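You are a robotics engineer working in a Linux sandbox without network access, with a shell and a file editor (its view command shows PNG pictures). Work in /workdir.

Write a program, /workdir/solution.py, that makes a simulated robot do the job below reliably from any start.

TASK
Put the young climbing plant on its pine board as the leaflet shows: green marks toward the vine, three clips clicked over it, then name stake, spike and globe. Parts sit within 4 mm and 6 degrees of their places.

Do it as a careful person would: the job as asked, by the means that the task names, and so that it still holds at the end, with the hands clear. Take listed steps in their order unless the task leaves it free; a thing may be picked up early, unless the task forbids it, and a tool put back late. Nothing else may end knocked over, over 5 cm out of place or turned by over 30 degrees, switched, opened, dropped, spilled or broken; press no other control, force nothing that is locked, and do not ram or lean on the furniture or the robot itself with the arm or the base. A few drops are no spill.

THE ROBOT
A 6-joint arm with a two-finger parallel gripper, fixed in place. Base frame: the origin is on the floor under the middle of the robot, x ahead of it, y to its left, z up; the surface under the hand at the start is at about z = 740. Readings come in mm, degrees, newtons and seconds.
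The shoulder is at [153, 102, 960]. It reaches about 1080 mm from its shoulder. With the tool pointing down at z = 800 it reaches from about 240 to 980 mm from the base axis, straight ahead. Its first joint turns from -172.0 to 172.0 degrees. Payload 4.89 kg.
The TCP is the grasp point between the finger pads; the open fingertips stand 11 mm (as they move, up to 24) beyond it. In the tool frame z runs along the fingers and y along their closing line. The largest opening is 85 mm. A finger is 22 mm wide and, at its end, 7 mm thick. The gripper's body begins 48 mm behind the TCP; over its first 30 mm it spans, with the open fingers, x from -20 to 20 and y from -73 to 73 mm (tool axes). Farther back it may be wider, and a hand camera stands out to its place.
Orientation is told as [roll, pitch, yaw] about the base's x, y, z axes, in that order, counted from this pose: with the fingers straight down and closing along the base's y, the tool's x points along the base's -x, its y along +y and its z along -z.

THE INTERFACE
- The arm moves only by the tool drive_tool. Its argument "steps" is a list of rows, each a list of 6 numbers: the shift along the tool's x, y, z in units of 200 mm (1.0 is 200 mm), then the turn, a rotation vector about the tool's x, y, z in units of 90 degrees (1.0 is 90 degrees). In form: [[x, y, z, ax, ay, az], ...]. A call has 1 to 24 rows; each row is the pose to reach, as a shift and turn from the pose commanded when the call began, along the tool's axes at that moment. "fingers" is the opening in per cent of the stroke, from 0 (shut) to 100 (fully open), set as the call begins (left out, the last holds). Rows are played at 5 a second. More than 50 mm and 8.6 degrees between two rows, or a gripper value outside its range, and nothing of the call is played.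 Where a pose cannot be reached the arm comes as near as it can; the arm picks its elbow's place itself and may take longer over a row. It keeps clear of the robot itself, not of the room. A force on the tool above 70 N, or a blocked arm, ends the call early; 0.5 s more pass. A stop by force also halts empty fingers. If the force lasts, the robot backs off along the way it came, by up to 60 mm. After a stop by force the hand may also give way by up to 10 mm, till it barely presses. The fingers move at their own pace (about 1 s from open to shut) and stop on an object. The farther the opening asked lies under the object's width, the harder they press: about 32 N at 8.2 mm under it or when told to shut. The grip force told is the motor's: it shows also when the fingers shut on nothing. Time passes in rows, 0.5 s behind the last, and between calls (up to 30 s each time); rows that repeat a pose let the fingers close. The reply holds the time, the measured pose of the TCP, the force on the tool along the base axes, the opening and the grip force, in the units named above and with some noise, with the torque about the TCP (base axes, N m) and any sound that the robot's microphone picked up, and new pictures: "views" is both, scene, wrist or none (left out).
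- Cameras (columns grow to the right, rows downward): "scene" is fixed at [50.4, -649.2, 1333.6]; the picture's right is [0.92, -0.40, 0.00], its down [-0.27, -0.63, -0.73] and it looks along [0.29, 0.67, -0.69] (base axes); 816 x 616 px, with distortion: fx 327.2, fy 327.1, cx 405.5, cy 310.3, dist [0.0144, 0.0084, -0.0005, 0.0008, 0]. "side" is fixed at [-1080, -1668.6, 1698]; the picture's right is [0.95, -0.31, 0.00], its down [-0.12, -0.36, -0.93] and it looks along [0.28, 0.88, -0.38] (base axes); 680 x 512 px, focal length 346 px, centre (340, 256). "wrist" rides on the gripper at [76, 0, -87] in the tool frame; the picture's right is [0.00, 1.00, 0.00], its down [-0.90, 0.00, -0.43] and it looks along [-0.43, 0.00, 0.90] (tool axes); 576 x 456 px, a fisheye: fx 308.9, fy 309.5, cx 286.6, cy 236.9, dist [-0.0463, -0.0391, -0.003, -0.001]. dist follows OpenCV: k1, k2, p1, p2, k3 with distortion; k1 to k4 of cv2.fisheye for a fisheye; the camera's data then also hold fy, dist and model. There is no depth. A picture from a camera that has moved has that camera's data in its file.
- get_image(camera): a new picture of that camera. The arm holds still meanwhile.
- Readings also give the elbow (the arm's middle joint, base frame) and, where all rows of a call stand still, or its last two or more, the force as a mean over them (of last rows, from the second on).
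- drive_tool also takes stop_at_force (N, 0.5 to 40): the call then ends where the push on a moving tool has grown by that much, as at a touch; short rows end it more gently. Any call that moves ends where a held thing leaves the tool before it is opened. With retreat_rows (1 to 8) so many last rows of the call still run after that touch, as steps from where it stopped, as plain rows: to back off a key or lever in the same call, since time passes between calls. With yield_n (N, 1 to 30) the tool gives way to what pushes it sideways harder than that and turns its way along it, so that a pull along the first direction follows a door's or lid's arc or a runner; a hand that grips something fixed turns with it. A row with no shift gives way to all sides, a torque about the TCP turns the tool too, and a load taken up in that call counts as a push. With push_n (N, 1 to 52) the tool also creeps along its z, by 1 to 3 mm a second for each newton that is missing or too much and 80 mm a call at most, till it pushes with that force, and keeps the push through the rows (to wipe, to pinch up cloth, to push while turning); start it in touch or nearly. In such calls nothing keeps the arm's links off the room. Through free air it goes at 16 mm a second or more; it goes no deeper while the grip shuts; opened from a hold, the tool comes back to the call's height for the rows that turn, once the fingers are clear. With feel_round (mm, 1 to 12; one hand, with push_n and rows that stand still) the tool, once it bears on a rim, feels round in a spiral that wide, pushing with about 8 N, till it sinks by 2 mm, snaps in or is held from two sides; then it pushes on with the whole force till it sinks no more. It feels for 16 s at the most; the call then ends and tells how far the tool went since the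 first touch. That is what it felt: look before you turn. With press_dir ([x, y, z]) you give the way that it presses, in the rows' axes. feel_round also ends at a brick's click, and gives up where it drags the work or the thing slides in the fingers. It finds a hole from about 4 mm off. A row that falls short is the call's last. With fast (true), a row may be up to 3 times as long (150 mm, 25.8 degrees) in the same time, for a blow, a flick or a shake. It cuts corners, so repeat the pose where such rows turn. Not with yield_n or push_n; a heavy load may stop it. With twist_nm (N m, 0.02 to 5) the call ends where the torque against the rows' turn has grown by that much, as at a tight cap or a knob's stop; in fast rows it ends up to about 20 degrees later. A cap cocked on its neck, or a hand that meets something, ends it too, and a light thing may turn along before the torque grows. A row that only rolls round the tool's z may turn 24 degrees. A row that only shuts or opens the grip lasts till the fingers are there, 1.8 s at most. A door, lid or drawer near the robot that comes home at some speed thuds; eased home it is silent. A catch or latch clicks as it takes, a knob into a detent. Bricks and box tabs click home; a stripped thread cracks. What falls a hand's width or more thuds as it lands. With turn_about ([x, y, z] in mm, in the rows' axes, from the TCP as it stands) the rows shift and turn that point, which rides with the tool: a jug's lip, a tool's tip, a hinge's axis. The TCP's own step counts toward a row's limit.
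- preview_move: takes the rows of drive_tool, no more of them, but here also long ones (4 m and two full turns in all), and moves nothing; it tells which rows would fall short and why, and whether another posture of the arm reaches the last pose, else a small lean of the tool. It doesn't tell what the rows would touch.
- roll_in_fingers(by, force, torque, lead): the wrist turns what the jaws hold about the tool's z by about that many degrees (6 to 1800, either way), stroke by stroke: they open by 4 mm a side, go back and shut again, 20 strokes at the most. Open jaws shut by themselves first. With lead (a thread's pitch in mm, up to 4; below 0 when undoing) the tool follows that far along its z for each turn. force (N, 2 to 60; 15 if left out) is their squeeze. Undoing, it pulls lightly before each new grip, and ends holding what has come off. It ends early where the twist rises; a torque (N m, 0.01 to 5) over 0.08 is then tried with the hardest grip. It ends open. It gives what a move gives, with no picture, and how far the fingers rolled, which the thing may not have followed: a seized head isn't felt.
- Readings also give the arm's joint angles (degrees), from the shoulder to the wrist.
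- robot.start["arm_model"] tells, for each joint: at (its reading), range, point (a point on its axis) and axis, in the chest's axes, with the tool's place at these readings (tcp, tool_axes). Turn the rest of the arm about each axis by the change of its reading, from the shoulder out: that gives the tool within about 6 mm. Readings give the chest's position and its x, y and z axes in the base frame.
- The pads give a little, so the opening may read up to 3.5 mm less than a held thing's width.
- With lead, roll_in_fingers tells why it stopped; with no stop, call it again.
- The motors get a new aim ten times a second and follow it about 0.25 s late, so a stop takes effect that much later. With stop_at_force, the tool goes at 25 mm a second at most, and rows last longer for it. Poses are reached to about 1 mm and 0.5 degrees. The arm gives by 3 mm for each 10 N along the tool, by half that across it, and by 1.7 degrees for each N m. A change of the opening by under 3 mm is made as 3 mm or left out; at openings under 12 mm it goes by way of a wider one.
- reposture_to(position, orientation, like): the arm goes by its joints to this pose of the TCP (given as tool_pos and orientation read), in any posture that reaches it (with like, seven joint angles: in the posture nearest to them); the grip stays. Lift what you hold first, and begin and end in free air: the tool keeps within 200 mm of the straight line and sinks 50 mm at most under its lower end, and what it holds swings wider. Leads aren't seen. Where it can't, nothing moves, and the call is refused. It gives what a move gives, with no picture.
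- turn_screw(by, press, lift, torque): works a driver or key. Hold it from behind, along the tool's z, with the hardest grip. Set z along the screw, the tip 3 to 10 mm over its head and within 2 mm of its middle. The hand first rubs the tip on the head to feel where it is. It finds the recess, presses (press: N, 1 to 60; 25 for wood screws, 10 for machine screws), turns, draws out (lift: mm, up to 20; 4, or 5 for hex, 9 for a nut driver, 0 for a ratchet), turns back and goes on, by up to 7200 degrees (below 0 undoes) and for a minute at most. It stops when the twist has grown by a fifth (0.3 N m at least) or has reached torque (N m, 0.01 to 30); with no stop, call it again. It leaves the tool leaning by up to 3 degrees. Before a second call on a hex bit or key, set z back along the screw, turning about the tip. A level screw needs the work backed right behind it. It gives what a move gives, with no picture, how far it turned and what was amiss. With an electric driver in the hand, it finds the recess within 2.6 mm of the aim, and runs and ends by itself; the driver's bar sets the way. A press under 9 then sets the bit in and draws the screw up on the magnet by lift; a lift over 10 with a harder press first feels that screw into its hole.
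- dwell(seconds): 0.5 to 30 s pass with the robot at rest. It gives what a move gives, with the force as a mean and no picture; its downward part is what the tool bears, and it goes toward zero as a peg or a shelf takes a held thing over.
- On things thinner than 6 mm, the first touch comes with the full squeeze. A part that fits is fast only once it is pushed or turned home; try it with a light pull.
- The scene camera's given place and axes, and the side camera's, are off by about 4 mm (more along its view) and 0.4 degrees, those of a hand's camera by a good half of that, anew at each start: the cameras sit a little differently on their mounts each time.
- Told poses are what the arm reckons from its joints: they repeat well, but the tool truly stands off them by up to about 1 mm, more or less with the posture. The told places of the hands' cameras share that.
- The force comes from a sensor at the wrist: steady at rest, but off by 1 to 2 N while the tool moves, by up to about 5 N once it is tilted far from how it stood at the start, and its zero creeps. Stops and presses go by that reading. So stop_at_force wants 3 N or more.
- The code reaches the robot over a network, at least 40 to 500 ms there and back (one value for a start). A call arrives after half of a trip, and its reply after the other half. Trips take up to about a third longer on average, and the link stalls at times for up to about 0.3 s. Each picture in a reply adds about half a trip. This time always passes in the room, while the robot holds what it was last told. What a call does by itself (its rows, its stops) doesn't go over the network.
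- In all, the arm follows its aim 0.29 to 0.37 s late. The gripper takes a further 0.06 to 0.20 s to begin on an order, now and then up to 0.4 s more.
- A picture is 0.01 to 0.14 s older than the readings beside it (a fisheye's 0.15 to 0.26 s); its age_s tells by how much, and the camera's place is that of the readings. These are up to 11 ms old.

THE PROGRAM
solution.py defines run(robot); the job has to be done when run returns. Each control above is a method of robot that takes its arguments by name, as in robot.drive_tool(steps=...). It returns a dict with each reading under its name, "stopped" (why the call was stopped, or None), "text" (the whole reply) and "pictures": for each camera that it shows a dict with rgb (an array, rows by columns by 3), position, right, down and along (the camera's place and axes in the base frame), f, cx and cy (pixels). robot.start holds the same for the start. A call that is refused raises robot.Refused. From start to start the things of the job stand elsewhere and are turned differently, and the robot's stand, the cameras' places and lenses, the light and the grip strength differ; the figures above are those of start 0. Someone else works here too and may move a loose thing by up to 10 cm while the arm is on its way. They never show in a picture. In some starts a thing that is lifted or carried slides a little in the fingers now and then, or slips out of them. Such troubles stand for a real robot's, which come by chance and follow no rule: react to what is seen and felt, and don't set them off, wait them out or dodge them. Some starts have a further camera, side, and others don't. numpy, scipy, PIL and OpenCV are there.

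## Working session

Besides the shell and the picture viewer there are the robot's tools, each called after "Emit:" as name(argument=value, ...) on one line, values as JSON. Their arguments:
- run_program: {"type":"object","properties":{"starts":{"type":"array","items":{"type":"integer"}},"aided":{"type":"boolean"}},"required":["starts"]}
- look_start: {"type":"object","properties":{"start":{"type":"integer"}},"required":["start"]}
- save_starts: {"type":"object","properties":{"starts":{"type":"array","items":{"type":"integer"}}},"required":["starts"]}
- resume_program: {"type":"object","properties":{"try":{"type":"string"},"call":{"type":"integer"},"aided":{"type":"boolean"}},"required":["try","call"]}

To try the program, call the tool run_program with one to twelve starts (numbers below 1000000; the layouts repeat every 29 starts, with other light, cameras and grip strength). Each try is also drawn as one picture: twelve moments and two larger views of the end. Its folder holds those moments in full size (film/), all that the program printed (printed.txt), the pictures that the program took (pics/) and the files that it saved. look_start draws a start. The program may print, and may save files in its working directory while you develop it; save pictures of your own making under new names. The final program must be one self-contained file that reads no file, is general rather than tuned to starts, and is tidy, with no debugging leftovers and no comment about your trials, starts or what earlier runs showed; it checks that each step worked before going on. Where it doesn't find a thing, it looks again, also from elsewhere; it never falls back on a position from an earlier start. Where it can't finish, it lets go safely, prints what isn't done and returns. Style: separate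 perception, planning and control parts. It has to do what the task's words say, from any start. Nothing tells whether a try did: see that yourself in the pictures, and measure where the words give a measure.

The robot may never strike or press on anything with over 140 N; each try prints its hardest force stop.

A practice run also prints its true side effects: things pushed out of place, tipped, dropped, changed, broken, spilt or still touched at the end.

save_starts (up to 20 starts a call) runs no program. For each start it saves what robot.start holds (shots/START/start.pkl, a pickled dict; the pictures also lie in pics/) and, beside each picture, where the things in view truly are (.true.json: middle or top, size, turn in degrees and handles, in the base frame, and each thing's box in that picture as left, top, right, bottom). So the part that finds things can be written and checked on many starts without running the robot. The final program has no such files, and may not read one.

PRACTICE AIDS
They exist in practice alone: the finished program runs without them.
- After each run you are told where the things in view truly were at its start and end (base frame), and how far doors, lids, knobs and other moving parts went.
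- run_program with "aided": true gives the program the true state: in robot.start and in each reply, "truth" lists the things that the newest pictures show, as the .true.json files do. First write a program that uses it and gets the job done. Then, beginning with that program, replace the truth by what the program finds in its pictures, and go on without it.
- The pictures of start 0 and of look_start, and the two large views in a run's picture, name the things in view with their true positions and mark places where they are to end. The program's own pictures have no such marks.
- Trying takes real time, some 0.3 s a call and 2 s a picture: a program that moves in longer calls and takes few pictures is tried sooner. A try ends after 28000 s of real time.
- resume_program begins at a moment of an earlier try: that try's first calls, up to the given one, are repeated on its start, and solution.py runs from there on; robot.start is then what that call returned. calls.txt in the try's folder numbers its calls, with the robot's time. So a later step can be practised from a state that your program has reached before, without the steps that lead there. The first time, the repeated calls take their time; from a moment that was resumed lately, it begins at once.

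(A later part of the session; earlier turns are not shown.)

```bash
cd /workdir && ls -d tries/* 2>/dev/null | tail -20; ls | head -50; ls start0 start0/pics
```

```text
dev
pics
runs
shots
solution.py
src
start0
v
start0:
pics

start0/pics:
000_scene.json
000_scene.png
000_side.json
000_side.png
000_wrist.json
000_wrist.png
```

```bash
cd /workdir && cat src/10_geometry.py src/20_parts.py
```

```text
import copy
import functools
import itertools
import math

import cv2
import numpy as np
from scipy import ndimage
from scipy.spatial import ConvexHull, cKDTree
from scipy.spatial.transform import Rotation

# ======================================================================================
# Geometry (millimetres and degrees throughout)
# ======================================================================================

X, Y, Z = np.eye(3)
TOOL_DOWN = np.diag([-1.0, 1.0, -1.0])


def unit(v):
    v = np.asarray(v, float)
    return v / np.linalg.norm(v, axis=-1, keepdims=True)


def wrap(angle):
    return (angle + 180.0) % 360.0 - 180.0


def heading(yaw):
    return np.array([math.cos(math.radians(yaw)), math.sin(math.radians(yaw)), 0.0])


def bearing(v):
    return math.degrees(math.atan2(v[1], v[0]))


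def flat(v):
    return float(math.hypot(v[0], v[1]))


def rot_x(angle):
    c, s = math.cos(math.radians(angle)), math.sin(math.radians(angle))
    return np.array([[1, 0, 0], [0, c, -s], [0, s, c]])


def rot_y(angle):
    c, s = math.cos(math.radians(angle)), math.sin(math.radians(angle))
    return np.array([[c, 0, s], [0, 1, 0], [-s, 0, c]])


def rot_z(angle):
    c, s = math.cos(math.radians(angle)), math.sin(math.radians(angle))
    return np.array([[c, -s, 0], [s, c, 0], [0, 0, 1]])


def rot_vec(vector):
    return cv2.Rodrigues(np.radians(np.asarray(vector, float)))[0]


def vec_of(rotation):
    return Rotation.from_matrix(rotation).as_rotvec(degrees=True)


def tool_axes(yaw, lean=0.0, roll=0.0):
    """Fingers pointing down, leaned forward along yaw, then rolled about themselves."""
    return rot_z(yaw) @ rot_y(-lean) @ TOOL_DOWN @ rot_z(roll)


class Pose:
    """A rigid frame: origin p, axes as the columns of R."""

    def __init__(self, p=(0, 0, 0), R=None):
        self.p = np.array(p, float)
        self.R = np.eye(3) if R is None else np.array(R, float)

    @staticmethod
    def upright(x, y, z, yaw=0.0):
        return Pose((x, y, z), rot_z(yaw))

    def __matmul__(self, other):
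        return Pose(self.p + self.R @ other.p, self.R @ other.R)

    def __call__(self, points):
        return np.asarray(points, float) @ self.R.T + self.p

    def local(self, points):
        return (np.asarray(points, float) - self.p) @ self.R

    def inverse(self):
        return Pose(-self.R.T @ self.p, self.R.T)

    def shifted(self, by):
        return Pose(self.p + by, self.R)

    def backed(self, distance):
        """Drawn back along the frame's own z."""
        return self.shifted(-distance * self.R[:, 2])

    def nudged(self, six):
        """Shifted along and turned about the frame's own axes."""
        return self @ Pose(six[:3], rot_vec(six[3:]))

    def toward(self, other, share):
        turn = vec_of(self.R.T @ other.R)
        return Pose(self.p + share * (other.p - self.p), self.R @ rot_vec(share * turn))

    def gap_to(self, other):
        cosine = (np.trace(self.R.T @ other.R) - 1) / 2
        return float(np.linalg.norm(other.p - self.p)), math.degrees(math.acos(np.clip(cosine, -1, 1)))

    def steps_to(self, other, step):
        """Evenly spaced poses up to another, at most `step` apart and turning gently."""
        shift, turn = self.gap_to(other)
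        count = max(1, math.ceil(shift / step), math.ceil(turn / min(8.3, step / 2)))
        return [self.toward(other, (k + 1) / count) for k in range(count)]

    @property
    def yaw(self):
        return bearing(self.R[:, 0])

    @property
    def tilt(self):
        return math.degrees(math.acos(np.clip(self.R[2, 2], -1, 1)))


def spaced(corners, step):
    """Points along a polyline, at most `step` apart."""
    corners = np.asarray(corners, float)
    runs = [np.linspace(a, b, max(1, math.ceil(np.linalg.norm(b - a) / step)), endpoint=False)
            for a, b in zip(corners, corners[1:])]
    return np.vstack(runs + [corners[-1:]])


def box_points(low, high, step):
    axes = [np.linspace(a, b, math.ceil((b - a) / step) + 1) for a, b in zip(low, high)]
    return np.stack(np.meshgrid(*axes), axis=-1).reshape(-1, 3)


def ring_points(radius, z, count, centre=(0, 0)):
    turn = np.linspace(0, 2 * np.pi, count, endpoint=False)
    return np.column_stack([centre[0] + radius * np.cos(turn), centre[1] + radius * np.sin(turn), np.full(count, float(z))])


def extruded(outline, low, high, axis=2):
    """The corners of a convex outline drawn out along an axis."""
    return np.vstack([np.insert(np.array(outline, float), axis, level, axis=1) for level in (low, high)])


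def turned(profile, count=24):
    """The corners of a convex body of revolution about z, from (radius, z) pairs."""
    return np.vstack([ring_points(radius, z, count) for radius, z in profile])


def rod(a, b, radius):
    """The corners of a round rod."""
    along = unit(np.subtract(b, a))
    side = unit(np.cross(along, Y if abs(along[1]) < 0.8 else X))
    ring = ring_points(radius, 0, 10) @ np.array([side, np.cross(along, side), along])
    return np.vstack([ring + a, ring + b])


def skin(pieces, step):
    """Points about `step` apart on the faces of convex pieces."""
    points = []
    for piece in pieces:
        for a, b, c in piece[ConvexHull(piece).simplices]:
            count = math.ceil(1.5 * max(np.linalg.norm(a - b), np.linalg.norm(a - c), np.linalg.norm(b - c)) / step)
            u, v = np.triu_indices(count + 1)
            points.append(a + np.outer(u, b - a) / count + np.outer(count - v, c - a) / count)
    points = np.vstack(list(pieces) + points)
    return points[np.unique(np.round(points / step), axis=0, return_index=True)[1]]


class Blob:
    """An obstacle: points that each stand for a small ball, grouped in cells for speed."""

    CELL = 30.0

    def __init__(self, points, radius):
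        self.points = np.asarray(points, float)
        self.radius = np.broadcast_to(np.asarray(radius, float), len(self.points))
        self.centre = (self.points.min(axis=0) + self.points.max(axis=0)) / 2
        self.reach = np.linalg.norm(self.points - self.centre, axis=1).max() + self.radius.max()
        self.cell = np.unique(np.round(self.points / self.CELL), axis=0, return_inverse=True)[1].ravel()
        members = [self.cell == cell for cell in range(self.cell.max() + 1)]
        self.hubs = np.array([self.points[member].mean(axis=0) for member in members])
        spans = np.linalg.norm(self.points - self.hubs[self.cell], axis=1) + self.radius
        self.spans = np.array([spans[member].max() for member in members])
        self.tree, self.frame = cKDTree(self.points), Pose()

    def placed(self, pose):
        other = copy.copy(self)
        other.points, other.centre, other.hubs = pose(self.points), pose(self.centre), pose(self.hubs)
        other.frame = pose @ self.frame
        return other

    def shrunk(self, by):
        other = copy.copy(self)
        other.radius = self.radius - by
        return other

    def joined(self, other):
        return Blob(np.vstack([self.points, other.points]), np.r_[self.radius, other.radius])

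    def distance(self, points):
        gap, index = self.tree.query(self.frame.local(points))
        return gap - self.radius[index]

    def least(self, distance, limit):
        """The least value of a distance function on this obstacle, or `limit` where that is lower."""
        near = (distance(self.hubs) - self.spans < limit)[self.cell]
        return min(limit, (distance(self.points[near]) - self.radius[near]).min()) if near.any() else limit


# ======================================================================================
# The kit: shapes of its parts, and where each belongs
# ======================================================================================
# Mat: origin in the middle of its top, x away from the robot; it carries wooden holders.
# Pot: origin under its middle, x from the round hole toward the board's slot.
# Board: origin at its tip, z toward its top, green marks on the -x face.
# Plant: origin under the root plug, the vine on the +x side.
# Clip: origin in its middle, the tab on the -x side, the arms toward +x.
# Stake, spike, globe: origin at the tip, z up; the stake's plate faces -x.

MAT_TOP, MAT_THICK, MAT_HALF = 749.0, 9.0, (160.0, 420.0)
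POT_RIM, POT_RADIUS, SOIL = 125.0, 77.0, 109.0
NOTCHES = (145.0, 215.0, 285.0)
BOARD_IN_POT = Pose((30, 0, 30))
PLANT_IN_POT = Pose((-16, 0, 62))
STAKE_IN_POT = Pose((-30, 47.2, 75))
SPIKE_IN_POT = Pose((-28.6, -47.2, 55))
GLOBE_IN_SPIKE = Pose((0, 0, 40))
STAKE_IN_HOLDER = Pose((-91, -350, 4))
CLIP_HOME = -13.0
CLIPS = ("clip 1", "clip 2", "clip 3")
ROUND = ("spike", "globe")
PARTS = ("pot", "board", "plant") + CLIPS + ("stake",) + ROUND

VINE = [(10, 0, 50), (24.5, 0, 70), (35, 0, 84), (36.3, 0, 104), (36.3, 0, 200), (36, 0, 285)]
STALKS = [[(30, 0, 80), (31, 10, 91), (33, 22, 104), (34, 34, 114), (36, 48, 125)],
          [(36, 0, 218), (36, 10, 226), (35, 21, 235), (33, 32, 240), (33, 44, 244)],
          [(36, 0, 285), (34, 6, 297), (32, 13, 305), (31, 21, 312)],
          [(30, 0, 80), (31, -10, 91), (32, -20, 101), (36, -30, 109), (41, -41, 116)],
          [(36, 0, 148), (35, -10, 158), (34, -21, 170), (33, -32, 179), (34, -49, 190)],
          [(36, 0, 285), (35, -8, 291), (34, -18, 299), (33, -27, 304), (32, -40, 308)]]
# Each leaf: base, tip, reach of its upper half, reach of its lower half, bow of its midrib.
LEAVES = [[(36, 48, 127), (19, 120, 78), (-3, 16, 22), (-25.5, -14, -17), (2, 0, 3)],
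          [(33, 44, 244), (19, 127, 181), (-6, 20, 25), (-31.5, -16, -17.5), (2, 0, 6)],
          [(30.5, 21.5, 312.5), (22, 67.5, 335), (-1, -6.5, 13.5), (-15, 3.5, -11.5), (0, -4.5, 0)],
          [(41, -40, 117.5), (36, -109, 79), (-2, -14.5, 22.5), (-25, 7, -15), (2, -1, 5)],
          [(34.5, -49.5, 191), (23, -128, 140), (-6, -13, 26), (-31, 15, -22), (2.5, 0, 5)],
          [(32, -40, 308), (20, -117, 260), (-2, -14.5, 26.5), (-28, 15.5, -18), (0, 0, 4.5)]]


def kind_of(name):
    return name.split()[0]


def parent_of(name):
    """What a part is put into."""
    return "board" if name in CLIPS else "spike" if name == "globe" else "pot"


def seat_of(name, poses):
    """Where a part belongs, given the pot and what is in it so far."""
    pot = poses["pot"]
    if name in CLIPS:
        return poses["board"] @ Pose((CLIP_HOME, 0, NOTCHES[CLIPS.index(name)]))
    if name in ROUND:
        seat = Pose(poses["spike"](GLOBE_IN_SPIKE.p) if name == "globe" else pot(SPIKE_IN_POT.p), pot.R)
        return seat @ Pose(R=rot_z(-21))
    return pot @ {"board": BOARD_IN_POT, "plant": PLANT_IN_POT, "stake": STAKE_IN_POT}[name]


def misfit(name, poses):
    """How far a part is from its place, and by how much it is turned."""
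    error = seat_of(name, poses).inverse() @ poses[name]
    return float(np.linalg.norm(error.p)), error.tilt if name in ROUND else Pose().gap_to(error)[1]


def leaf_lines(leaf, count=11):
    """The midrib and the two edges of a leaf."""
    base, tip, upper, lower, bow = np.array(leaf, float)
    s = np.linspace(0, 1, count)[:, None]
    width = np.abs(np.sin(np.pi * s ** 0.8)) ** 0.9
    midrib = base + s * (tip - base) + 4 * s * (1 - s) * bow
    return midrib, midrib + width * upper, midrib + width * lower


def leaf_points(leaf):
    midrib, upper, lower = leaf_lines(leaf, 19)
    return np.vstack([spaced(rib, 6.0) for rib in zip(upper, midrib, lower)])


def board_pieces():
    levels = [(0, 7), (16, 15)]
    for notch in NOTCHES:
        levels += [(notch - 8.75, 15), (notch - 8.75, 13), (notch + 8.75, 13), (notch + 8.75, 15)]
    levels += [(400, 15)]
    pieces = []
    for low, high in zip(levels, levels[1:]):
        if high[0] > low[0]:
            cuts = spaced([low, high], 32.0)
            pieces += [extruded([(-u, a), (u, a), (v, b), (-v, b)], -6, 6, 0) for (a, u), (b, v) in zip(cuts, cuts[1:])]
    return pieces


def clip_pieces():
    half = [[(-7, 6), (-7, 12), (-2.5, 16.6), (-0.5, 16.6), (-0.5, 9.3), (-3.5, 6)],
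            [(-0.5, 9.3), (-0.5, 16.6), (6.3, 16.6), (6.3, 9.3)],
            [(6.3, 13.3), (6.3, 16.6), (21, 16.6), (21, 13.3)]]
    outlines = [[(-21, -6), (-21, 6), (-3.5, 6), (-3.5, -6)]] + half + [np.array(outline) * (1, -1) for outline in half]
    return [extruded(outline, -7, 7) for outline in outlines]


def leaf_pieces(leaf):
    midrib, upper, lower = leaf_lines(leaf, 7)
    return [np.vstack([midrib, edge, midrib + (0.3, 0, 0.3)]) for edge in (upper, lower)]


def pot_walls():
    profile = [(75, 0, SOIL), (76, 0, SOIL), (72.5, 0, POT_RIM - 2), (72.5, 0, POT_RIM), (POT_RADIUS, 0, POT_RIM)]
    ribs = [np.array(profile) @ rot_z(yaw).T for yaw in range(0, 361, 15)]
    return [turned([(60, 0), (72, SOIL)])] + [np.vstack(pair) for pair in zip(ribs, ribs[1:])]


def patch(x, y, half_x, half_y, z, height=0.05):
    """A flat rectangle, such as the mouth of a slot, or a block."""
    return extruded([(x + u * half_x, y + v * half_y) for u in (-1, 1) for v in (-1, 1)], z, z + height)


def disc(x, y, radius, z):
    return turned([(radius, z), (radius, z + 0.05)], 24 + int(radius) // 2) + (x, y, 0)


def coloured(colour, pieces):
    return [(colour, piece) for piece in pieces]


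PLUG = turned([(20, 0), (25.8, 51)], 36)
BALL = turned([(24 * math.sin(a), 72 - 24 * math.cos(a)) for a in np.radians(np.arange(7.5, 180, 15))])
MARKS = [extruded([(u * 12, notch + v * 5.75) for u in (-1, 1) for v in (-1, 1)], -6.05, -6, 0)
         for notch in NOTCHES]
HOLES = [patch(30.1, 0, 6.7, 15.7, SOIL), disc(-16.1, 0, 26.5, SOIL),
         patch(-30, 47.2, 3.75, 7.75, SOIL), disc(-28.6, -47.2, 12.65, SOIL)]
HOLDERS = [patch(-110, 90, 24, 6, 0, 12), patch(-110, 330, 24, 6, 0, 12), patch(-91, -350, 12, 17, 0, 22),
           turned([(31.5, 0), (31.5, 20)]) + (31, 251, 0), turned([(17, 0), (17, 34)]) + (40, -190, 0),
           turned([(14.5, 0), (14.5, 30)]) + (40, -291, 0)]
PIECES = {
    "holders": coloured("wood", HOLDERS),
    "open pads": coloured("dark", [patch(0, side * 43.6, 11, 0.72, -24.9, 37) for side in (-1, 1)]),
    "leaflet": [("print", extruded([(-8, 0), (3, 0), (210, 290), (204, 290)], -228, 228, 1))],
    "mat": [("grey", patch(0, 0, *MAT_HALF, -0.05))],
    "pot": coloured("hole", HOLES) + [("soil", disc(0, 0, 73.5, SOIL))] + coloured("wall", pot_walls()),
    "board": coloured("pale", board_pieces()) + coloured("green", MARKS),
    "plant": ([("dark", PLUG)] + coloured("green", [rod(a, b, 2.8) for a, b in zip(VINE, VINE[1:])])
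              + coloured("leaf", [piece for leaf in LEAVES for piece in leaf_pieces(leaf)])),
    "clip": coloured("green", clip_pieces()),
    "stake": coloured("pale", [extruded([(-2, 0), (2, 0), (6, 5), (6, 60), (-6, 60), (-6, 5)], -1, 1, 0),
                               extruded([(-23, 60), (23, 60), (23, 88), (-23, 88)], -1, 1, 0)]),
    "spike": coloured("clay", [turned([(3.5, 0), (4.3, 2), (11.5, 56)]), turned([(14, 55.5), (15, 57), (15, 77), (14, 78)])]),
    "globe": coloured("blue", [turned([(4.5, 0), (6.5, 3), (6.7, 50)]), BALL]),
}

BLOBS = {name: Blob(skin([piece for _, piece in PIECES[name]], 4.5), 0.5) for name in ("clip", "stake", "spike", "globe")}
BLOBS["stake"] = Blob(BLOBS["stake"].points * (0, 1, 1), 1.0)
BLOBS["board"] = Blob(skin(board_pieces(), 7.0), 1.0)
BLOBS["pot"] = (Blob(turned(np.linspace((60, 0), (72, SOIL), 12), 44), 1.0)
                .joined(Blob(turned([(74, POT_RIM - 9), (75, POT_RIM - 2)], 80), 2.0)))
FOLIAGE = (Blob(np.vstack([spaced(stalk, 4.0) for stalk in STALKS]), 2.0)
           .joined(Blob(np.vstack([leaf_points(leaf) for leaf in LEAVES]), 0.0)))
BLOBS["plant"] = Blob(skin([PLUG], 7.0), 0.5).joined(Blob(spaced(VINE, 4.0), 3.2)).joined(FOLIAGE)
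HOLDER_BLOBS = [Blob(skin([holder], 6.0), 1.0) for holder in HOLDERS]
```

```bash
cd /workdir && cat src/50_plans.py
```

```text
# ======================================================================================
# Planning: grasps, ways into the pot, and viewpoints
# ======================================================================================

CAMERA_PLACE, CAMERA_AIM = np.array([76.0, 0.0, -87.0]), unit([-0.43, 0.0, 0.903])


class Grasp:
    """The tool's pose in a part's frame, the openings that go with it, and where the approach begins.

    The fingertips end `over` beyond the point; with a `dip` they press that far on, onto the bench under a thin part.
    """

    def __init__(self, point, over, axes, width, spread, shut=0.0, approach=62, give=2.5, dip=0.0):
        self.pose = Pose(point, axes).backed(Hand.tip_at(width) - over)
        self.width, self.spread, self.shut, self.give, self.dip = width, spread, shut, give, dip
        self.standoff = self.pose.backed(approach) if np.isscalar(approach) else self.pose.shifted(approach)


def board_grasp(side, level, lean, over):
    """The board by its edges from the front or the back, or by its faces from a side."""
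    width = 12.0 if side % 180 else 29.9
    return Grasp((0, 0, level), over, tool_axes(side, lean), width, width + 20)


def fallen_plant_grasps():
    """The plant by its stem or by a bare stretch of its vine, from every side on which its leaves leave room."""
    for lean, roll in itertools.product((70, 90, 55), (180, 0)):
        yield Grasp((22, 0, 66.5), 5.2, tool_axes(0, lean, roll), 6.0, 24)
    vine = spaced(VINE, 4.0)
    ways = (45, 6, 0), (70, 6, 0), (70, 6, 180), (90, 6, 180), (90, 6, 0), (45, -3, 0), (90, 1.5, 0), (90, 1.5, 180)
    for (lean, over, roll), level, side in itertools.product(ways, (124, 198, 256), range(0, 360, 15)):
        grasp = Grasp((36.3, 0, level), over, tool_axes(side, lean, roll), 5.6, 24)
        points = np.vstack([FOLIAGE.points, vine[np.abs(vine[:, 2] - level) > 25]])
        if min(Hand.at(grasp.spread).distance(grasp.pose.backed(by).local(points)).min() for by in (0, 20, 40, 60)) > 5:
            yield grasp


def stake_grasp(yaw, lean):
    """The stake by the edges of its plate."""
    width = 46 * math.cos(math.radians(yaw))
    return Grasp((0, 0, 77), 7, tool_axes(yaw, lean), width, 59, width - 6)


def flat_stake_grasp(level, lean, roll=0):
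    """The lying stake by the edges of its plate or its post, with the corners of the pads down on the bench."""
    width, axes = 46.0 if level > 60 else 12.0, tool_axes(0, lean, roll)
    return Grasp((1, 0, level) - 11 * np.sign(axes[0, 0]) * axes[:, 0], 0, axes, width, width + 8, width - 6, dip=1.5)


def tab_grasp(lean, roll=0.0):
    """The clip by its tab, the pads as deep as the bench and the clip's shoulders allow."""
    sine, cosine = math.sin(math.radians(abs(lean))), math.cos(math.radians(lean))
    height = max(-5.7 + 11 * sine, -3.0)
    if lean > 0:
        back = min(11 * cosine, (7 - height) * cosine / sine)
    else:
        back = 11 * cosine + 12.7 * sine / cosine
    return Grasp((-7.8 - back, 0, height), 0, tool_axes(0, lean, roll), 12.0, 26)


def span_grasp(one, other, lean, roll, short=3.0):
    """The clip between two opposite points of its outline; leaning, the pads' lower corners reach `short` past them."""
    one, other = np.append(one, 0.0), np.append(other, 0.0)
    yaw, width = bearing(other - one) - 90, flat(other - one)
    ahead = np.sign(lean) * (11 * math.cos(math.radians(lean)) - short) * heading(yaw)
    height = max(-5.0 + 11 * math.sin(math.radians(abs(lean))), -2.5)
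    return Grasp((one + other) / 2 + ahead + height * Z, 0, tool_axes(yaw, lean, roll), width, width + 12, 25, give=width - 29)


GRASPS = {
    "board": ([Grasp((0, 0, level), 9.5, tool_axes(0, 45), 29.9, 50, approach=approach)
               for level in (170, 185) for approach in (62, (-55, 0, 0))]
              + [board_grasp(side, level, lean, over) for lean, over in ((45, 6), (45, -4.5), (70, 0.5), (90, 4))
                 for level in (175, 250, 120) for side in (0, 180, 90, -90)]),
    "plant": [Grasp((22, 0, 66.5), 5.2, tool_axes(0, lean), 6.0, 24, approach=approach)
              for approach in ((-60, 0, 40), (-38, 0, 30)) for lean in (45, 38, 30)],
    "clip": [tab_grasp(lean) for lean in (45, 38, 52, 30)],
    "stake": ([stake_grasp(yaw, lean) for yaw in (0, 10, -10) for lean in (55, 45, 65)]
              + [flat_stake_grasp(72, lean) for lean in (75, 45, 65, 55)]),
    "spike": [Grasp((0, 0, 72), over, tool_axes(0, lean), 29.4, 48, 24) for over in (7, 4) for lean in (45, 35)],
    "globe": [Grasp((0, 0, 72), 10, tool_axes(0, lean), 47.6, 66, 43) for lean in (62, 70, 52)],
}
# Grasps that only serve to move a part to a place where it can be taken properly, the surest first.
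CLIP_DIAGONALS = [((x, -side * y), (21, side * 16.6)) for x, y in ((-2.5, 16.6), (-21, 6)) for side in (1, -1)]
SHIFTING_GRASPS = {
    "plant": list(fallen_plant_grasps()),
    "clip": ([span_grasp((5, -16.6), (5, 16.6), lean, roll) for lean in (0, 20, -20, 40, -40, 52, -52) for roll in (0, 180)]
             + [tab_grasp(lean, roll) for lean in (0, 20, -20, 35, 50) for roll in (0, 180)]
             + [span_grasp(*ends, lean, roll) for lean in (0, 20, -20, 40, -40, 52, -52) for ends in CLIP_DIAGONALS for roll in (0, 180)]
             + [span_grasp(*ends, lean, roll, 5.5) for lean in (52, -52) for ends in CLIP_DIAGONALS[2:] for roll in (0, 180)]),
    "stake": ([flat_stake_grasp(level, lean, roll) for level, lean in ((72, 75), (76, 105), (50, 75), (53, 105), (72, 55), (76, 125),
                                                                       (53, 125), (76, 142), (72, 40), (30, 105), (30, 130)) for roll in (0, 180)]
              + [Grasp((0, -13, 74), 6, tool_axes(90, lean, roll), 2.0, 24, give=1.2) for lean in (73, 50, 95, 30, 115) for roll in (0, 180)]),
    "spike": [Grasp((0, 0, 67), 7, tool_axes(0, lean, roll), 29.4, 48, 24) for lean in (45, 70, 20, 95, 0, 120) for roll in (0, 180)],
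    "globe": [Grasp((0, 0, 72), 10, tool_axes(0, lean, roll), 47.6, 66, 43) for lean in (62, 35, 85, 10, 110, 135) for roll in (0, 180)],
}
# Where a small part can be pinched as a last resort: a point, the closing line's heading and rise, and the width.
PINCH_SITES = {
    "clip": ([((-14, 0, 2.5), 90, 0, 12.0), ((4, 0, 2.5), 90, 0, 33.2), ((-14, 0, 0), 0, 90, 14.0)]
             + [site for side in (1, -1) for site in (((15, side * 15, 2.5), 90, 0, 3.3), ((7, side * 13.5, 2.5), 0, 0, 28.0),
                                                      ((2, side * 13, 0), 0, 90, 14.0))]
             + [((*np.add(one, other) / 2, 2.5), bearing(np.subtract(other, one)), 0, flat(np.subtract(other, one)))
                for one, other in CLIP_DIAGONALS]),
    "stake": [((0, 0, 74), 90, 0, 46.0), ((0, 0, 48), 90, 0, 12.0), ((0, 0, 81), 0, 0, 2.0), ((0, 16, 74), 0, 0, 2.0), ((0, -16, 74), 0, 0, 2.0)],
    "spike": [((0, 0, 65), 90, 0, 29.4), ((0, 0, 42), 90, 0, 20.5)],
    "globe": [((0, 0, 72), 90, rise, 47.6) for rise in (0, 25, 45)],
}


@functools.cache
def last_resort_grasps(kind):
    """Pinches with the tips or the corners of the pads, from every side on which the part itself leaves room."""
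    grasps = []
    for (side, over), (point, yaw, rise, width) in itertools.product(((0, 5), (7, 4), (-7, 4)), PINCH_SITES.get(kind, [])):
        for lean, roll in itertools.product(range(0, 360, 20), (0, 180)):
            axes = rot_z(yaw - 90) @ rot_x(rise) @ tool_axes(0, lean, roll)
            grasp = Grasp(point + side * axes[:, 0], over, axes, width, width + 7, max(width - 4.6, 0), 45, give=4.0)
            if all(Hand.at(opening).distance(grasp.pose.backed(by).local(BLOBS[kind].points)).min() > gap
                   for opening, by, gap in ((width + 3, 0, 0.5), (grasp.spread, 0, 1.5), (grasp.spread, 20, 1.5))):
                grasps.append(grasp)
    return grasps


# How else a part may be taken to stand: round ones turned at will, a clip upside down, the stake reversed or tipped in its holder.
STANCES = {name: [Pose(R=rot_z(spin)) for spin in range(0, 360, 15)] for name in ROUND}
STANCES["clip"] = [Pose(), Pose(R=rot_x(180))]
STANCES["stake"] = [Pose((0, 0, 12), rot_x(bank) @ rot_z(turn)) @ Pose((0, 0, -12)) for turn in (0, 180) for bank in (0, -6, 6)]


def at(x, y, z, pitch=0.0):
    return Pose((x, y, z), rot_y(pitch))


def slanted(x, y, yaw):
    """A clip's pose beside its seat, from where the tip of its left arm is on the board."""
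    return Pose((x - CLIP_HOME, y, 0), rot_z(yaw)) @ Pose((-21, 13.3, 0))


class Entry:
    """A part's way to its seat, as poses in the seat's frame, and the hand's way out.

    The fingers open by `slack` to let go; `nudge` is the step in which a missed opening is felt for; `home` are the
    heights over the seat that count as seated.
    """

    def __init__(self, outside, inside, slack, nudge, retreat=None, home=(-3, 3.5)):
        self.outside, self.inside, self.slack, self.retreat, self.home = outside, inside, slack, retreat, home
        self.nudges = nudge * np.array([(0, 0, 0), (1, 0, 0), (-1, 0, 0), (0, 1, 0), (0, -1, 0), (2, 0, 0), (-2, 0, 0)])

    def way_out(self, tool, seat):
        return tool.backed(62) if self.retreat is None else tool.shifted(seat.R @ self.retreat)


ENTRIES = {
    "board": Entry([at(0, 0, 125), at(0, 0, 88)], [at(0, 0, 70), at(0, 0, -4)], 20, 1.1),
    "plant": Entry([at(-50, 0, 85), at(-2, 0, 58)], [at(-1, 0, 15), at(0, 0, -3)], 14, 2.5),
    "clip": Entry([slanted(-48, -13.3, 0), slanted(-20, -13.3, 0)],
                  [slanted(*step) for step in ((-12, -15.5, 12), (-3.2, -15.5, 12), (-3.2, -11.5, 12), (-3.2, -11.5, 6),
                                               (-3.2, -11.8, 0), (0, -13.3, 0), (6.7, -13.3, 0), (10, -13.3, 0))],
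                  14, 1.1, (-45, 0, 0)),
    "stake": Entry([at(-35, 0, 62), at(0, 0, 59), at(0, 0, 40)],
                   [at(0, 0, 26), at(-1.6, 0, 12, -1.6), at(-1.6, 0, -4, -2.0)], 7, 2.0),
    "spike": Entry([at(-35, 0, 82), at(0, 0, 79), at(0, 0, 60)], [at(0, 0, 40), at(0, 0, 13)], 8.6, 3.5, home=(-3, 17)),
    "globe": Entry([at(-45, 0, 73), at(-25, 0, 46, -12), at(0, 0, 43, -12)],
                   [at(1, 0, 30, -10), at(0, 0, 24), at(0, 0, -4)], 8.4, 3.0),
}
STOWING = Entry([at(0, 0, 70), at(0, 0, 42)], [at(0, 0, 20), at(0, 0, -8)], 12, 2.5, home=(-8, 10))
# Where a part stands in its holder on the mat.
STANDS = {"plant": (31, 251, 2), "spike": (40, -190, 4), "globe": (40, -291, 4)}


class Pinch:
    """The tool's pose, in a clip's frame, in which the fingers span the clip's tab and the board's back."""

    def __init__(self, offset, axes, width, standoff):
        self.pose, self.width = Pose(np.add(offset, (-21, 0, 0)), tool_axes(*axes)), width
        self.spread, self.standoff = width + 10, self.pose.backed(standoff)


PINCHES = {"clip 1": Pinch((30.2, 7.2, 6.3), (-124, 56.5, -33.5), 52.2, 80),
           "clip 2": Pinch((29.3, 7.8, 0.8), (-116, 91, 22), 53.4, 55),
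           "clip 3": Pinch((30.2, 2.9, 3.2), (-127.5, 73, -26), 53.8, 80)}


def pinch_pose(name, poses):
    """The tool's pose for squeezing a clip that sits loosely in its notch."""
    seat = seat_of(name, poses)
    tab = seat.local(poses[name]((-21, 0, 0))) + (21, 0, 0)
    return seat @ Pose(np.clip(tab, (-4, -1, -2), (0, 1, 1))) @ PINCHES[name].pose


def finished(pot):
    """The poses of all parts once the job is done."""
    poses = {"pot": pot}
    for name in PARTS[1:]:
        poses[name] = seat_of(name, poses)
    return poses


def entry_room(planner, name, seat, grasp):
    """The arm's room while it seats a part; the hand's place among the potted parts is known to be free."""
    entry = ENTRIES[kind_of(name)]
    tools = [seat @ pose @ grasp.pose for pose in entry.outside + entry.inside[-1:]]
    tools.append(entry.way_out(tools[-1], seat))
    return min(planner.room(tool, grasp.width + entry.slack, PARTS, plenty=25) for tool in tools)


def assembly_room(planner, pot):
    """The arm's least room over the whole job for a pose of the pot."""
    poses = finished(pot)
    built = planner.supposing(**{name: BLOBS[name].placed(poses[name]) for name in PARTS[:3]})
    least = math.inf
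    for name in PARTS[1:]:
        least = min(least, entry_room(built, name, poses[name], GRASPS[kind_of(name)][0]))
        if name in PINCHES:
            pinch = PINCHES[name]
            least = min([least] + [built.room(poses[name] @ pose, pinch.spread, PARTS, plenty=25)
                                   for pose in (pinch.pose, pinch.standoff)])
        if least < 0:
            break
    return least


def stays_in_reach(planner, pot, leeway):
    """Whether the whole job can still be reached when the pot has turned a little either way."""
    return all(assembly_room(planner, pot @ Pose(R=rot_z(turn))) > 0 for turn in (leeway, -leeway))


def best_pot_yaw(planner, pot):
    """The heading of the pot that lies deepest within those at which the whole job can be reached, and its merit."""
    yaws = bearing(pot.p) + np.arange(56, 132, 3.0)
    rooms = np.clip([assembly_room(planner, Pose.upright(*pot.p, yaw)) for yaw in yaws], -10, 25)
    merit = np.convolve(np.pad(rooms, 3, constant_values=-10), np.array([1, 2, 3, 4, 3, 2, 1]) / 16, "valid")
    best = np.argmax(merit - np.abs(wrap(yaws - pot.yaw)) / 50)
    return float(yaws[best]), float(min(merit[best], rooms[best]))


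def best_pot_pose(planner, pot):
    """A pose of the pot at which the whole job can be reached, shifted from the present one only where need be."""
    others = planner.supposing(BLOBS["pot"], pot=None)
    inward = heading(bearing(pot.p)) * np.sign(730 - flat(pot.p))
    best = (-math.inf, pot)
    for shift in [0 * Z] + [reach * rot_z(swing) @ inward for reach in (35, 70, 105) for swing in (0, 45, -45)]:
        way = [BLOBS["pot"].placed(pot.shifted(share * shift)).points for share in (0.5, 1)]
        on_mat = np.all(np.abs(planner.mat.local(pot.p + shift)[:2]) < np.subtract(MAT_HALF, 55))
        if not shift.any() or on_mat and min(thing.distance(np.vstack(way)).min() for thing in others.things.values()) > 6:
            yaw, merit = best_pot_yaw(planner, pot.shifted(shift))
            best = max(best, (merit, Pose.upright(*pot.p + shift, yaw)), key=lambda option: option[0])
            if merit > 5:
                break
    return best[1]


RIM_SPREAD = 28.0
ROOMY = 6.0
LIFTS = (30.0, 45.0, 60.0, 75.0)


def rim_stroke(planner, pot, goal):
    """Tool poses that move the pot by its rim, as far toward a goal as one stroke can."""
    shift, turn = pot.gap_to(goal)
    count = max(2, math.ceil(turn / 4), math.ceil(shift / 6))
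    stations = [pot.toward(goal, k / count) for k in range(count + 1)]
    best = ((1, 0), None)
    for side, first in itertools.product((90, -90), range(0, 360, 15)):
        grasp = Pose(R=rot_z(first)) @ Pose((75, 0, 136), tool_axes(side))
        stroke, least, roll = [], math.inf, None
        for k in range(count + 1):
            tool = stations[k] @ grasp
            q = planner.kin.joints(tool)
            if q is None or roll is not None and abs(q[5] - roll) > 30:
                break
            if k % 3 == 0 or k == count:
                room = min(planner.room(pose, RIM_SPREAD, ["pot"]) for pose in (tool, tool.backed(55)))
                if room < 20:
                    break
                least = min(least, room)
            stroke, roll = stroke + [tool], q[5]
        best = max(best, ((len(stroke), least), stroke), key=lambda option: option[0])
    return best[1]


def upward_of(name, part):
    """The way in which a part comes out of what it stands in."""
    return part.R[:, 2] if name in ("stake", "plant") and part.tilt < 30 else Z


def pick_room(planner, name, part, grasp, ignore=()):
    """The room while the hand closes in on a part and lifts it; the fingertips may come close to the bench."""
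    tool, others = part @ grasp.pose, planner.supposing(**{name: None})
    if tool.R[2, 2] > 0.1 or grasp.dip and part.R[2, 0] > -0.9:
        return -math.inf
    if any(others.room(tool.backed(grasp.dip), opening, ignore, plenty=1) < 0.2 for opening in (grasp.width, grasp.spread)):
        return -math.inf
    way = [part @ grasp.standoff, tool, tool.shifted(LIFTS[0] * upward_of(name, part))]
    camera = tool(Hand.at(grasp.spread).camera.corners)[:, 2].min() - MAT_TOP
    return min(camera, others.room_along(way, grasp.spread, ["floor", *ignore], enough=1.0))


def lift_of(planner, tool, upward, opening):
    """The pose over a grasp in which the loaded hand has most room."""
    poses = [tool.shifted(height * upward) for height in LIFTS]
    rooms = [planner.room(pose, opening, plenty=45) for pose in poses]
    return poses[int(np.argmax([room if min(rooms[:k + 1]) > min(rooms[0], 3) - 1 else -1e9 for k, room in enumerate(rooms)]))]


def pick_options(planner, name, part, grasps, ignore=(), usable=lambda grasp: True, least=2.0):
    """Ways to take a part, best first: its stance, the grasp, and the room that they leave."""
    options = []
    for rank, grasp in enumerate(grasps):
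        if sum(room > 8 for *_, room in options) >= 4:
            break
        for stance in STANCES.get(name, [Pose()]):
            room = pick_room(planner, name, part @ stance, grasp, ignore)
            if room > least and usable(grasp):
                q = planner.kin.joints(part @ stance @ grasp.standoff)
                ease = min(np.minimum(q - planner.kin.LOW, planner.kin.HIGH - q).min(), 30)
                merit = min(room, 12) + ease / 15 - abs(q[5]) / 120 - 6 * rank / max(len(grasps), 10) - 0.4 * (stance.tilt % 180)
                options.append((merit, stance, grasp, room))
    return [option[1:] for option in sorted(options, key=lambda option: -option[0])]


def best_room(options):
    return options[0][2] if options else -math.inf


def shifting_options(planner, name, part, desperate=True):
    """Ways to take a part only to move it; the plant only so that it can be stood up, if possible ready to be taken."""
    def options(ready):
        return pick_options(planner, name, part, SHIFTING_GRASPS.get(kind_of(name), []), usable=lambda grasp: (
            name != "plant" or any(standing_seats(planner, name, grasp.pose.inverse(), grasp.width, ready))))

    usual = options(True) or (options(False) if name == "plant" and part.tilt > 30 else [])
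    if usual or not desperate:
        return usual
    brushing = planner.supposing(**{other: thing.shrunk(5) for other, thing in planner.things.items() if other in ("pot", "plant")})
    grasps = last_resort_grasps(kind_of(name))
    return (pick_options(planner, name, part, grasps, least=1.0)
            or pick_options(brushing, name, part, SHIFTING_GRASPS[kind_of(name)] + grasps if grasps else [], least=1.0))


def part_to_shift(planner, name, loose, room):
    """Which of the loose parts to move so that one of them can be taken with more than the present room, if any."""
    own = best_room(shifting_options(planner, name, loose[name], desperate=False))
    if own >= ROOMY:
        return name
    grasps = GRASPS[kind_of(name)] + SHIFTING_GRASPS.get(kind_of(name), [])
    others = sorted((other for other in loose if other != name), key=lambda other: flat(loose[other].p - loose[name].p))
    for other in [other for other in others if other in CLIPS + ROUND][:3]:
        freed = best_room(pick_options(planner.supposing(**{other: None}), name, loose[name], grasps))
        if min(freed, best_room(shifting_options(planner, other, loose[other], desperate=False))) > max(room, own) + 2:
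            return other
    return name if own > room + 1 or room == own == -math.inf and shifting_options(planner, name, loose[name]) else None


def once_planted(planner, pot):
    """A planner for the time when board and plant stand in the pot."""
    poses = finished(pot)
    return planner.supposing(**{name: BLOBS[name].placed(poses[name]) for name in ("board", "plant")})


def laying_pose(name, hold, opening):
    """How a held part is let go on the bench: as it rests, or slanted by as much as the hand needs to keep clear."""
    kind, hand = kind_of(name), Hand.at(opening)
    rest = min((RESTS[kind][-1][0] @ stance for stance in STANCES[kind]), key=lambda rest: (rest @ hold.inverse()).R[2, 2])
    lean = heading(bearing((rest @ hold.inverse()).R[:, 2]) + 90)
    for slant in range(0, 61, 12):
        part = Pose(R=rot_vec(slant * lean)) @ rest
        tool = part @ hold.inverse()
        lowest = min(part(BLOBS[kind].points)[:, 2].min(), tool(hand.pad_corners)[:, 2].min() - 0.5)
        if min(tool(hand.corners[len(hand.pad_corners):])[:, 2].min() - 4, tool.backed(242).p[2] - 90) > lowest:
            break
    return part.shifted(-lowest * Z)


def free_spots(planner, pot, name, hold, opening):
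    """Poses on the mat where a held part can be laid down and later taken properly, or else at least more easily."""
    kind, now, later = kind_of(name), planner.supposing(), once_planted(planner, pot)
    laid, needed = laying_pose(name, hold, opening), SHAPES[kind].reach + 15
    spots = planner.mat(box_points((-125, -385, 0), (125, 385, 0), 32.0))
    clear = np.min([thing.distance(spots + 7 * Z) for world in (now, later) for thing in world.things.values()], axis=0)
    far = np.linalg.norm(spots - pot((-170, 0, 0)), axis=1)
    outlying = np.maximum(np.abs(planner.mat.local(spots)[:, :2]) - (70, 300), 0).sum(axis=1)
    order = np.argsort(far / 7 + outlying / 3 + np.abs(np.hypot(*spots.T[:2]) - 620) / 12 - np.minimum(clear, needed + 40))
    proper = GRASPS[kind][-1 if kind == "stake" else 0]
    for grasp, wanted in ((proper, 14), (proper, 8), (SHIFTING_GRASPS[kind][0], 8)):
        for index in order[clear[order] > needed]:
            for turn in (0, 30, -30, 60, -60, 90, -90, 135, -135, 180):
                spot = Pose.upright(*spots[index], bearing(spots[index]) + turn)
                tool = spot @ laid @ hold.inverse()
                way = (tool, tool.shifted(50 * Z), tool.backed(55))
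                if (all(now.room(pose, max(opening + 14, 56), ["floor"], plenty=wanted) >= wanted for pose in way)
                        and pick_room(later, name, spot @ RESTS[kind][-1][0], grasp) > wanted):
                    yield spot @ laid
                    break


def standing_seats(planner, name, hold, opening, ready=True):
    """Poses in which a held part can be stood in its holder; if `ready`, so that it can be taken properly from there."""
    if name not in STANDS:
        return
    empty, place = planner.supposing(**{name: None}), planner.mat(STANDS[name])
    others = [thing for other, thing in empty.things.items() if other in PARTS or flat(thing.centre - place) > 10]
    for turn in sorted(range(-170, 181, 10), key=abs):
        seat = Pose.upright(*place, bearing(place) + turn)
        tools = [seat @ pose @ hold.inverse() for pose in STOWING.outside + [Pose()]]
        way = tools + [tools[-1].backed(62)]
        if (all(empty.room(tool, opening + STOWING.slack, plenty=3) > 2 for tool in way)
                and (not ready or pick_room(empty, name, seat, GRASPS[name][0]) > 4)
                and min(BLOBS[name].placed(seat).least(thing.distance, 10) for thing in others) > 8
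                and empty.room_along(way, opening + STOWING.slack, enough=2) > 2):
            yield seat


def withdrawal(planner, tool, opening):
    """The end of a move that swings the fingers down and back, out from under whatever may lean on the hand."""
    along, wrist = tool.R[:, 2], tool.backed(200).p
    axes = rot_vec(Pose(R=tool.R @ TOOL_DOWN).tilt * heading(bearing(along) + 90)) @ tool.R
    hanging = Pose((*wrist[:2], max(wrist[2] - 200, MAT_TOP + 50)), axes)
    start = min(planner.room(tool, opening) - 2, 6)
    for back, swing in itertools.product((140, 100, 60, 20), (0, 30, -30, 60, -60)):
        goal = hanging.shifted(-back * heading(bearing(along) + swing))
        if planner.room_along([tool, goal, goal], opening, enough=start) >= start:
            return goal
    return None


def shedding_ways(planner):
    """Ways to lay down what hangs on the hand: high over an open part of the mat, down, and aside with a turn."""
    for side, roll in ((90, 60), (-90, -60), (180, 0), (0, 90), (90, -60)):
        for place in planner.mat([(x, y, 70) for y in (260, 320, 200, -260) for x in (-10, -70)]):
            low = Pose(place, tool_axes(planner.mat.yaw))
            way = [low.shifted(290 * Z), low, Pose(place + 120 * heading(planner.mat.yaw + side), low.R @ rot_z(roll))]
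            if planner.room_along(way + [way[-1].shifted(170 * Z)], 85, enough=8) >= 8:
                yield way
                break


def overlooks(tool, pot):
    """Whether the hand's camera is high enough to see the soil."""
    return tool(CAMERA_PLACE)[2] > pot.p[2] + SOIL + 45


def viewpoints(planner, target, distance, yaw, lean, opening):
    """Free tool poses from which the camera faces a point, the nearest to the wished one first."""
    changes = itertools.product((1.0, 1.2, 1.45, 1.8), (0, 20, -20, 45, -45), (0, 12, 24, 36, 50, -15))
    for scale, swing, tilt in sorted(changes, key=lambda c: 70 * (c[0] - 1) + 0.5 * abs(c[1]) + abs(c[2])):
        axes = tool_axes(yaw + swing, lean + tilt)
        pose = Pose(target - axes @ (scale * distance * CAMERA_AIM + CAMERA_PLACE), axes)
        if planner.room(pose, opening, plenty=21) > 20:
            yield pose
```

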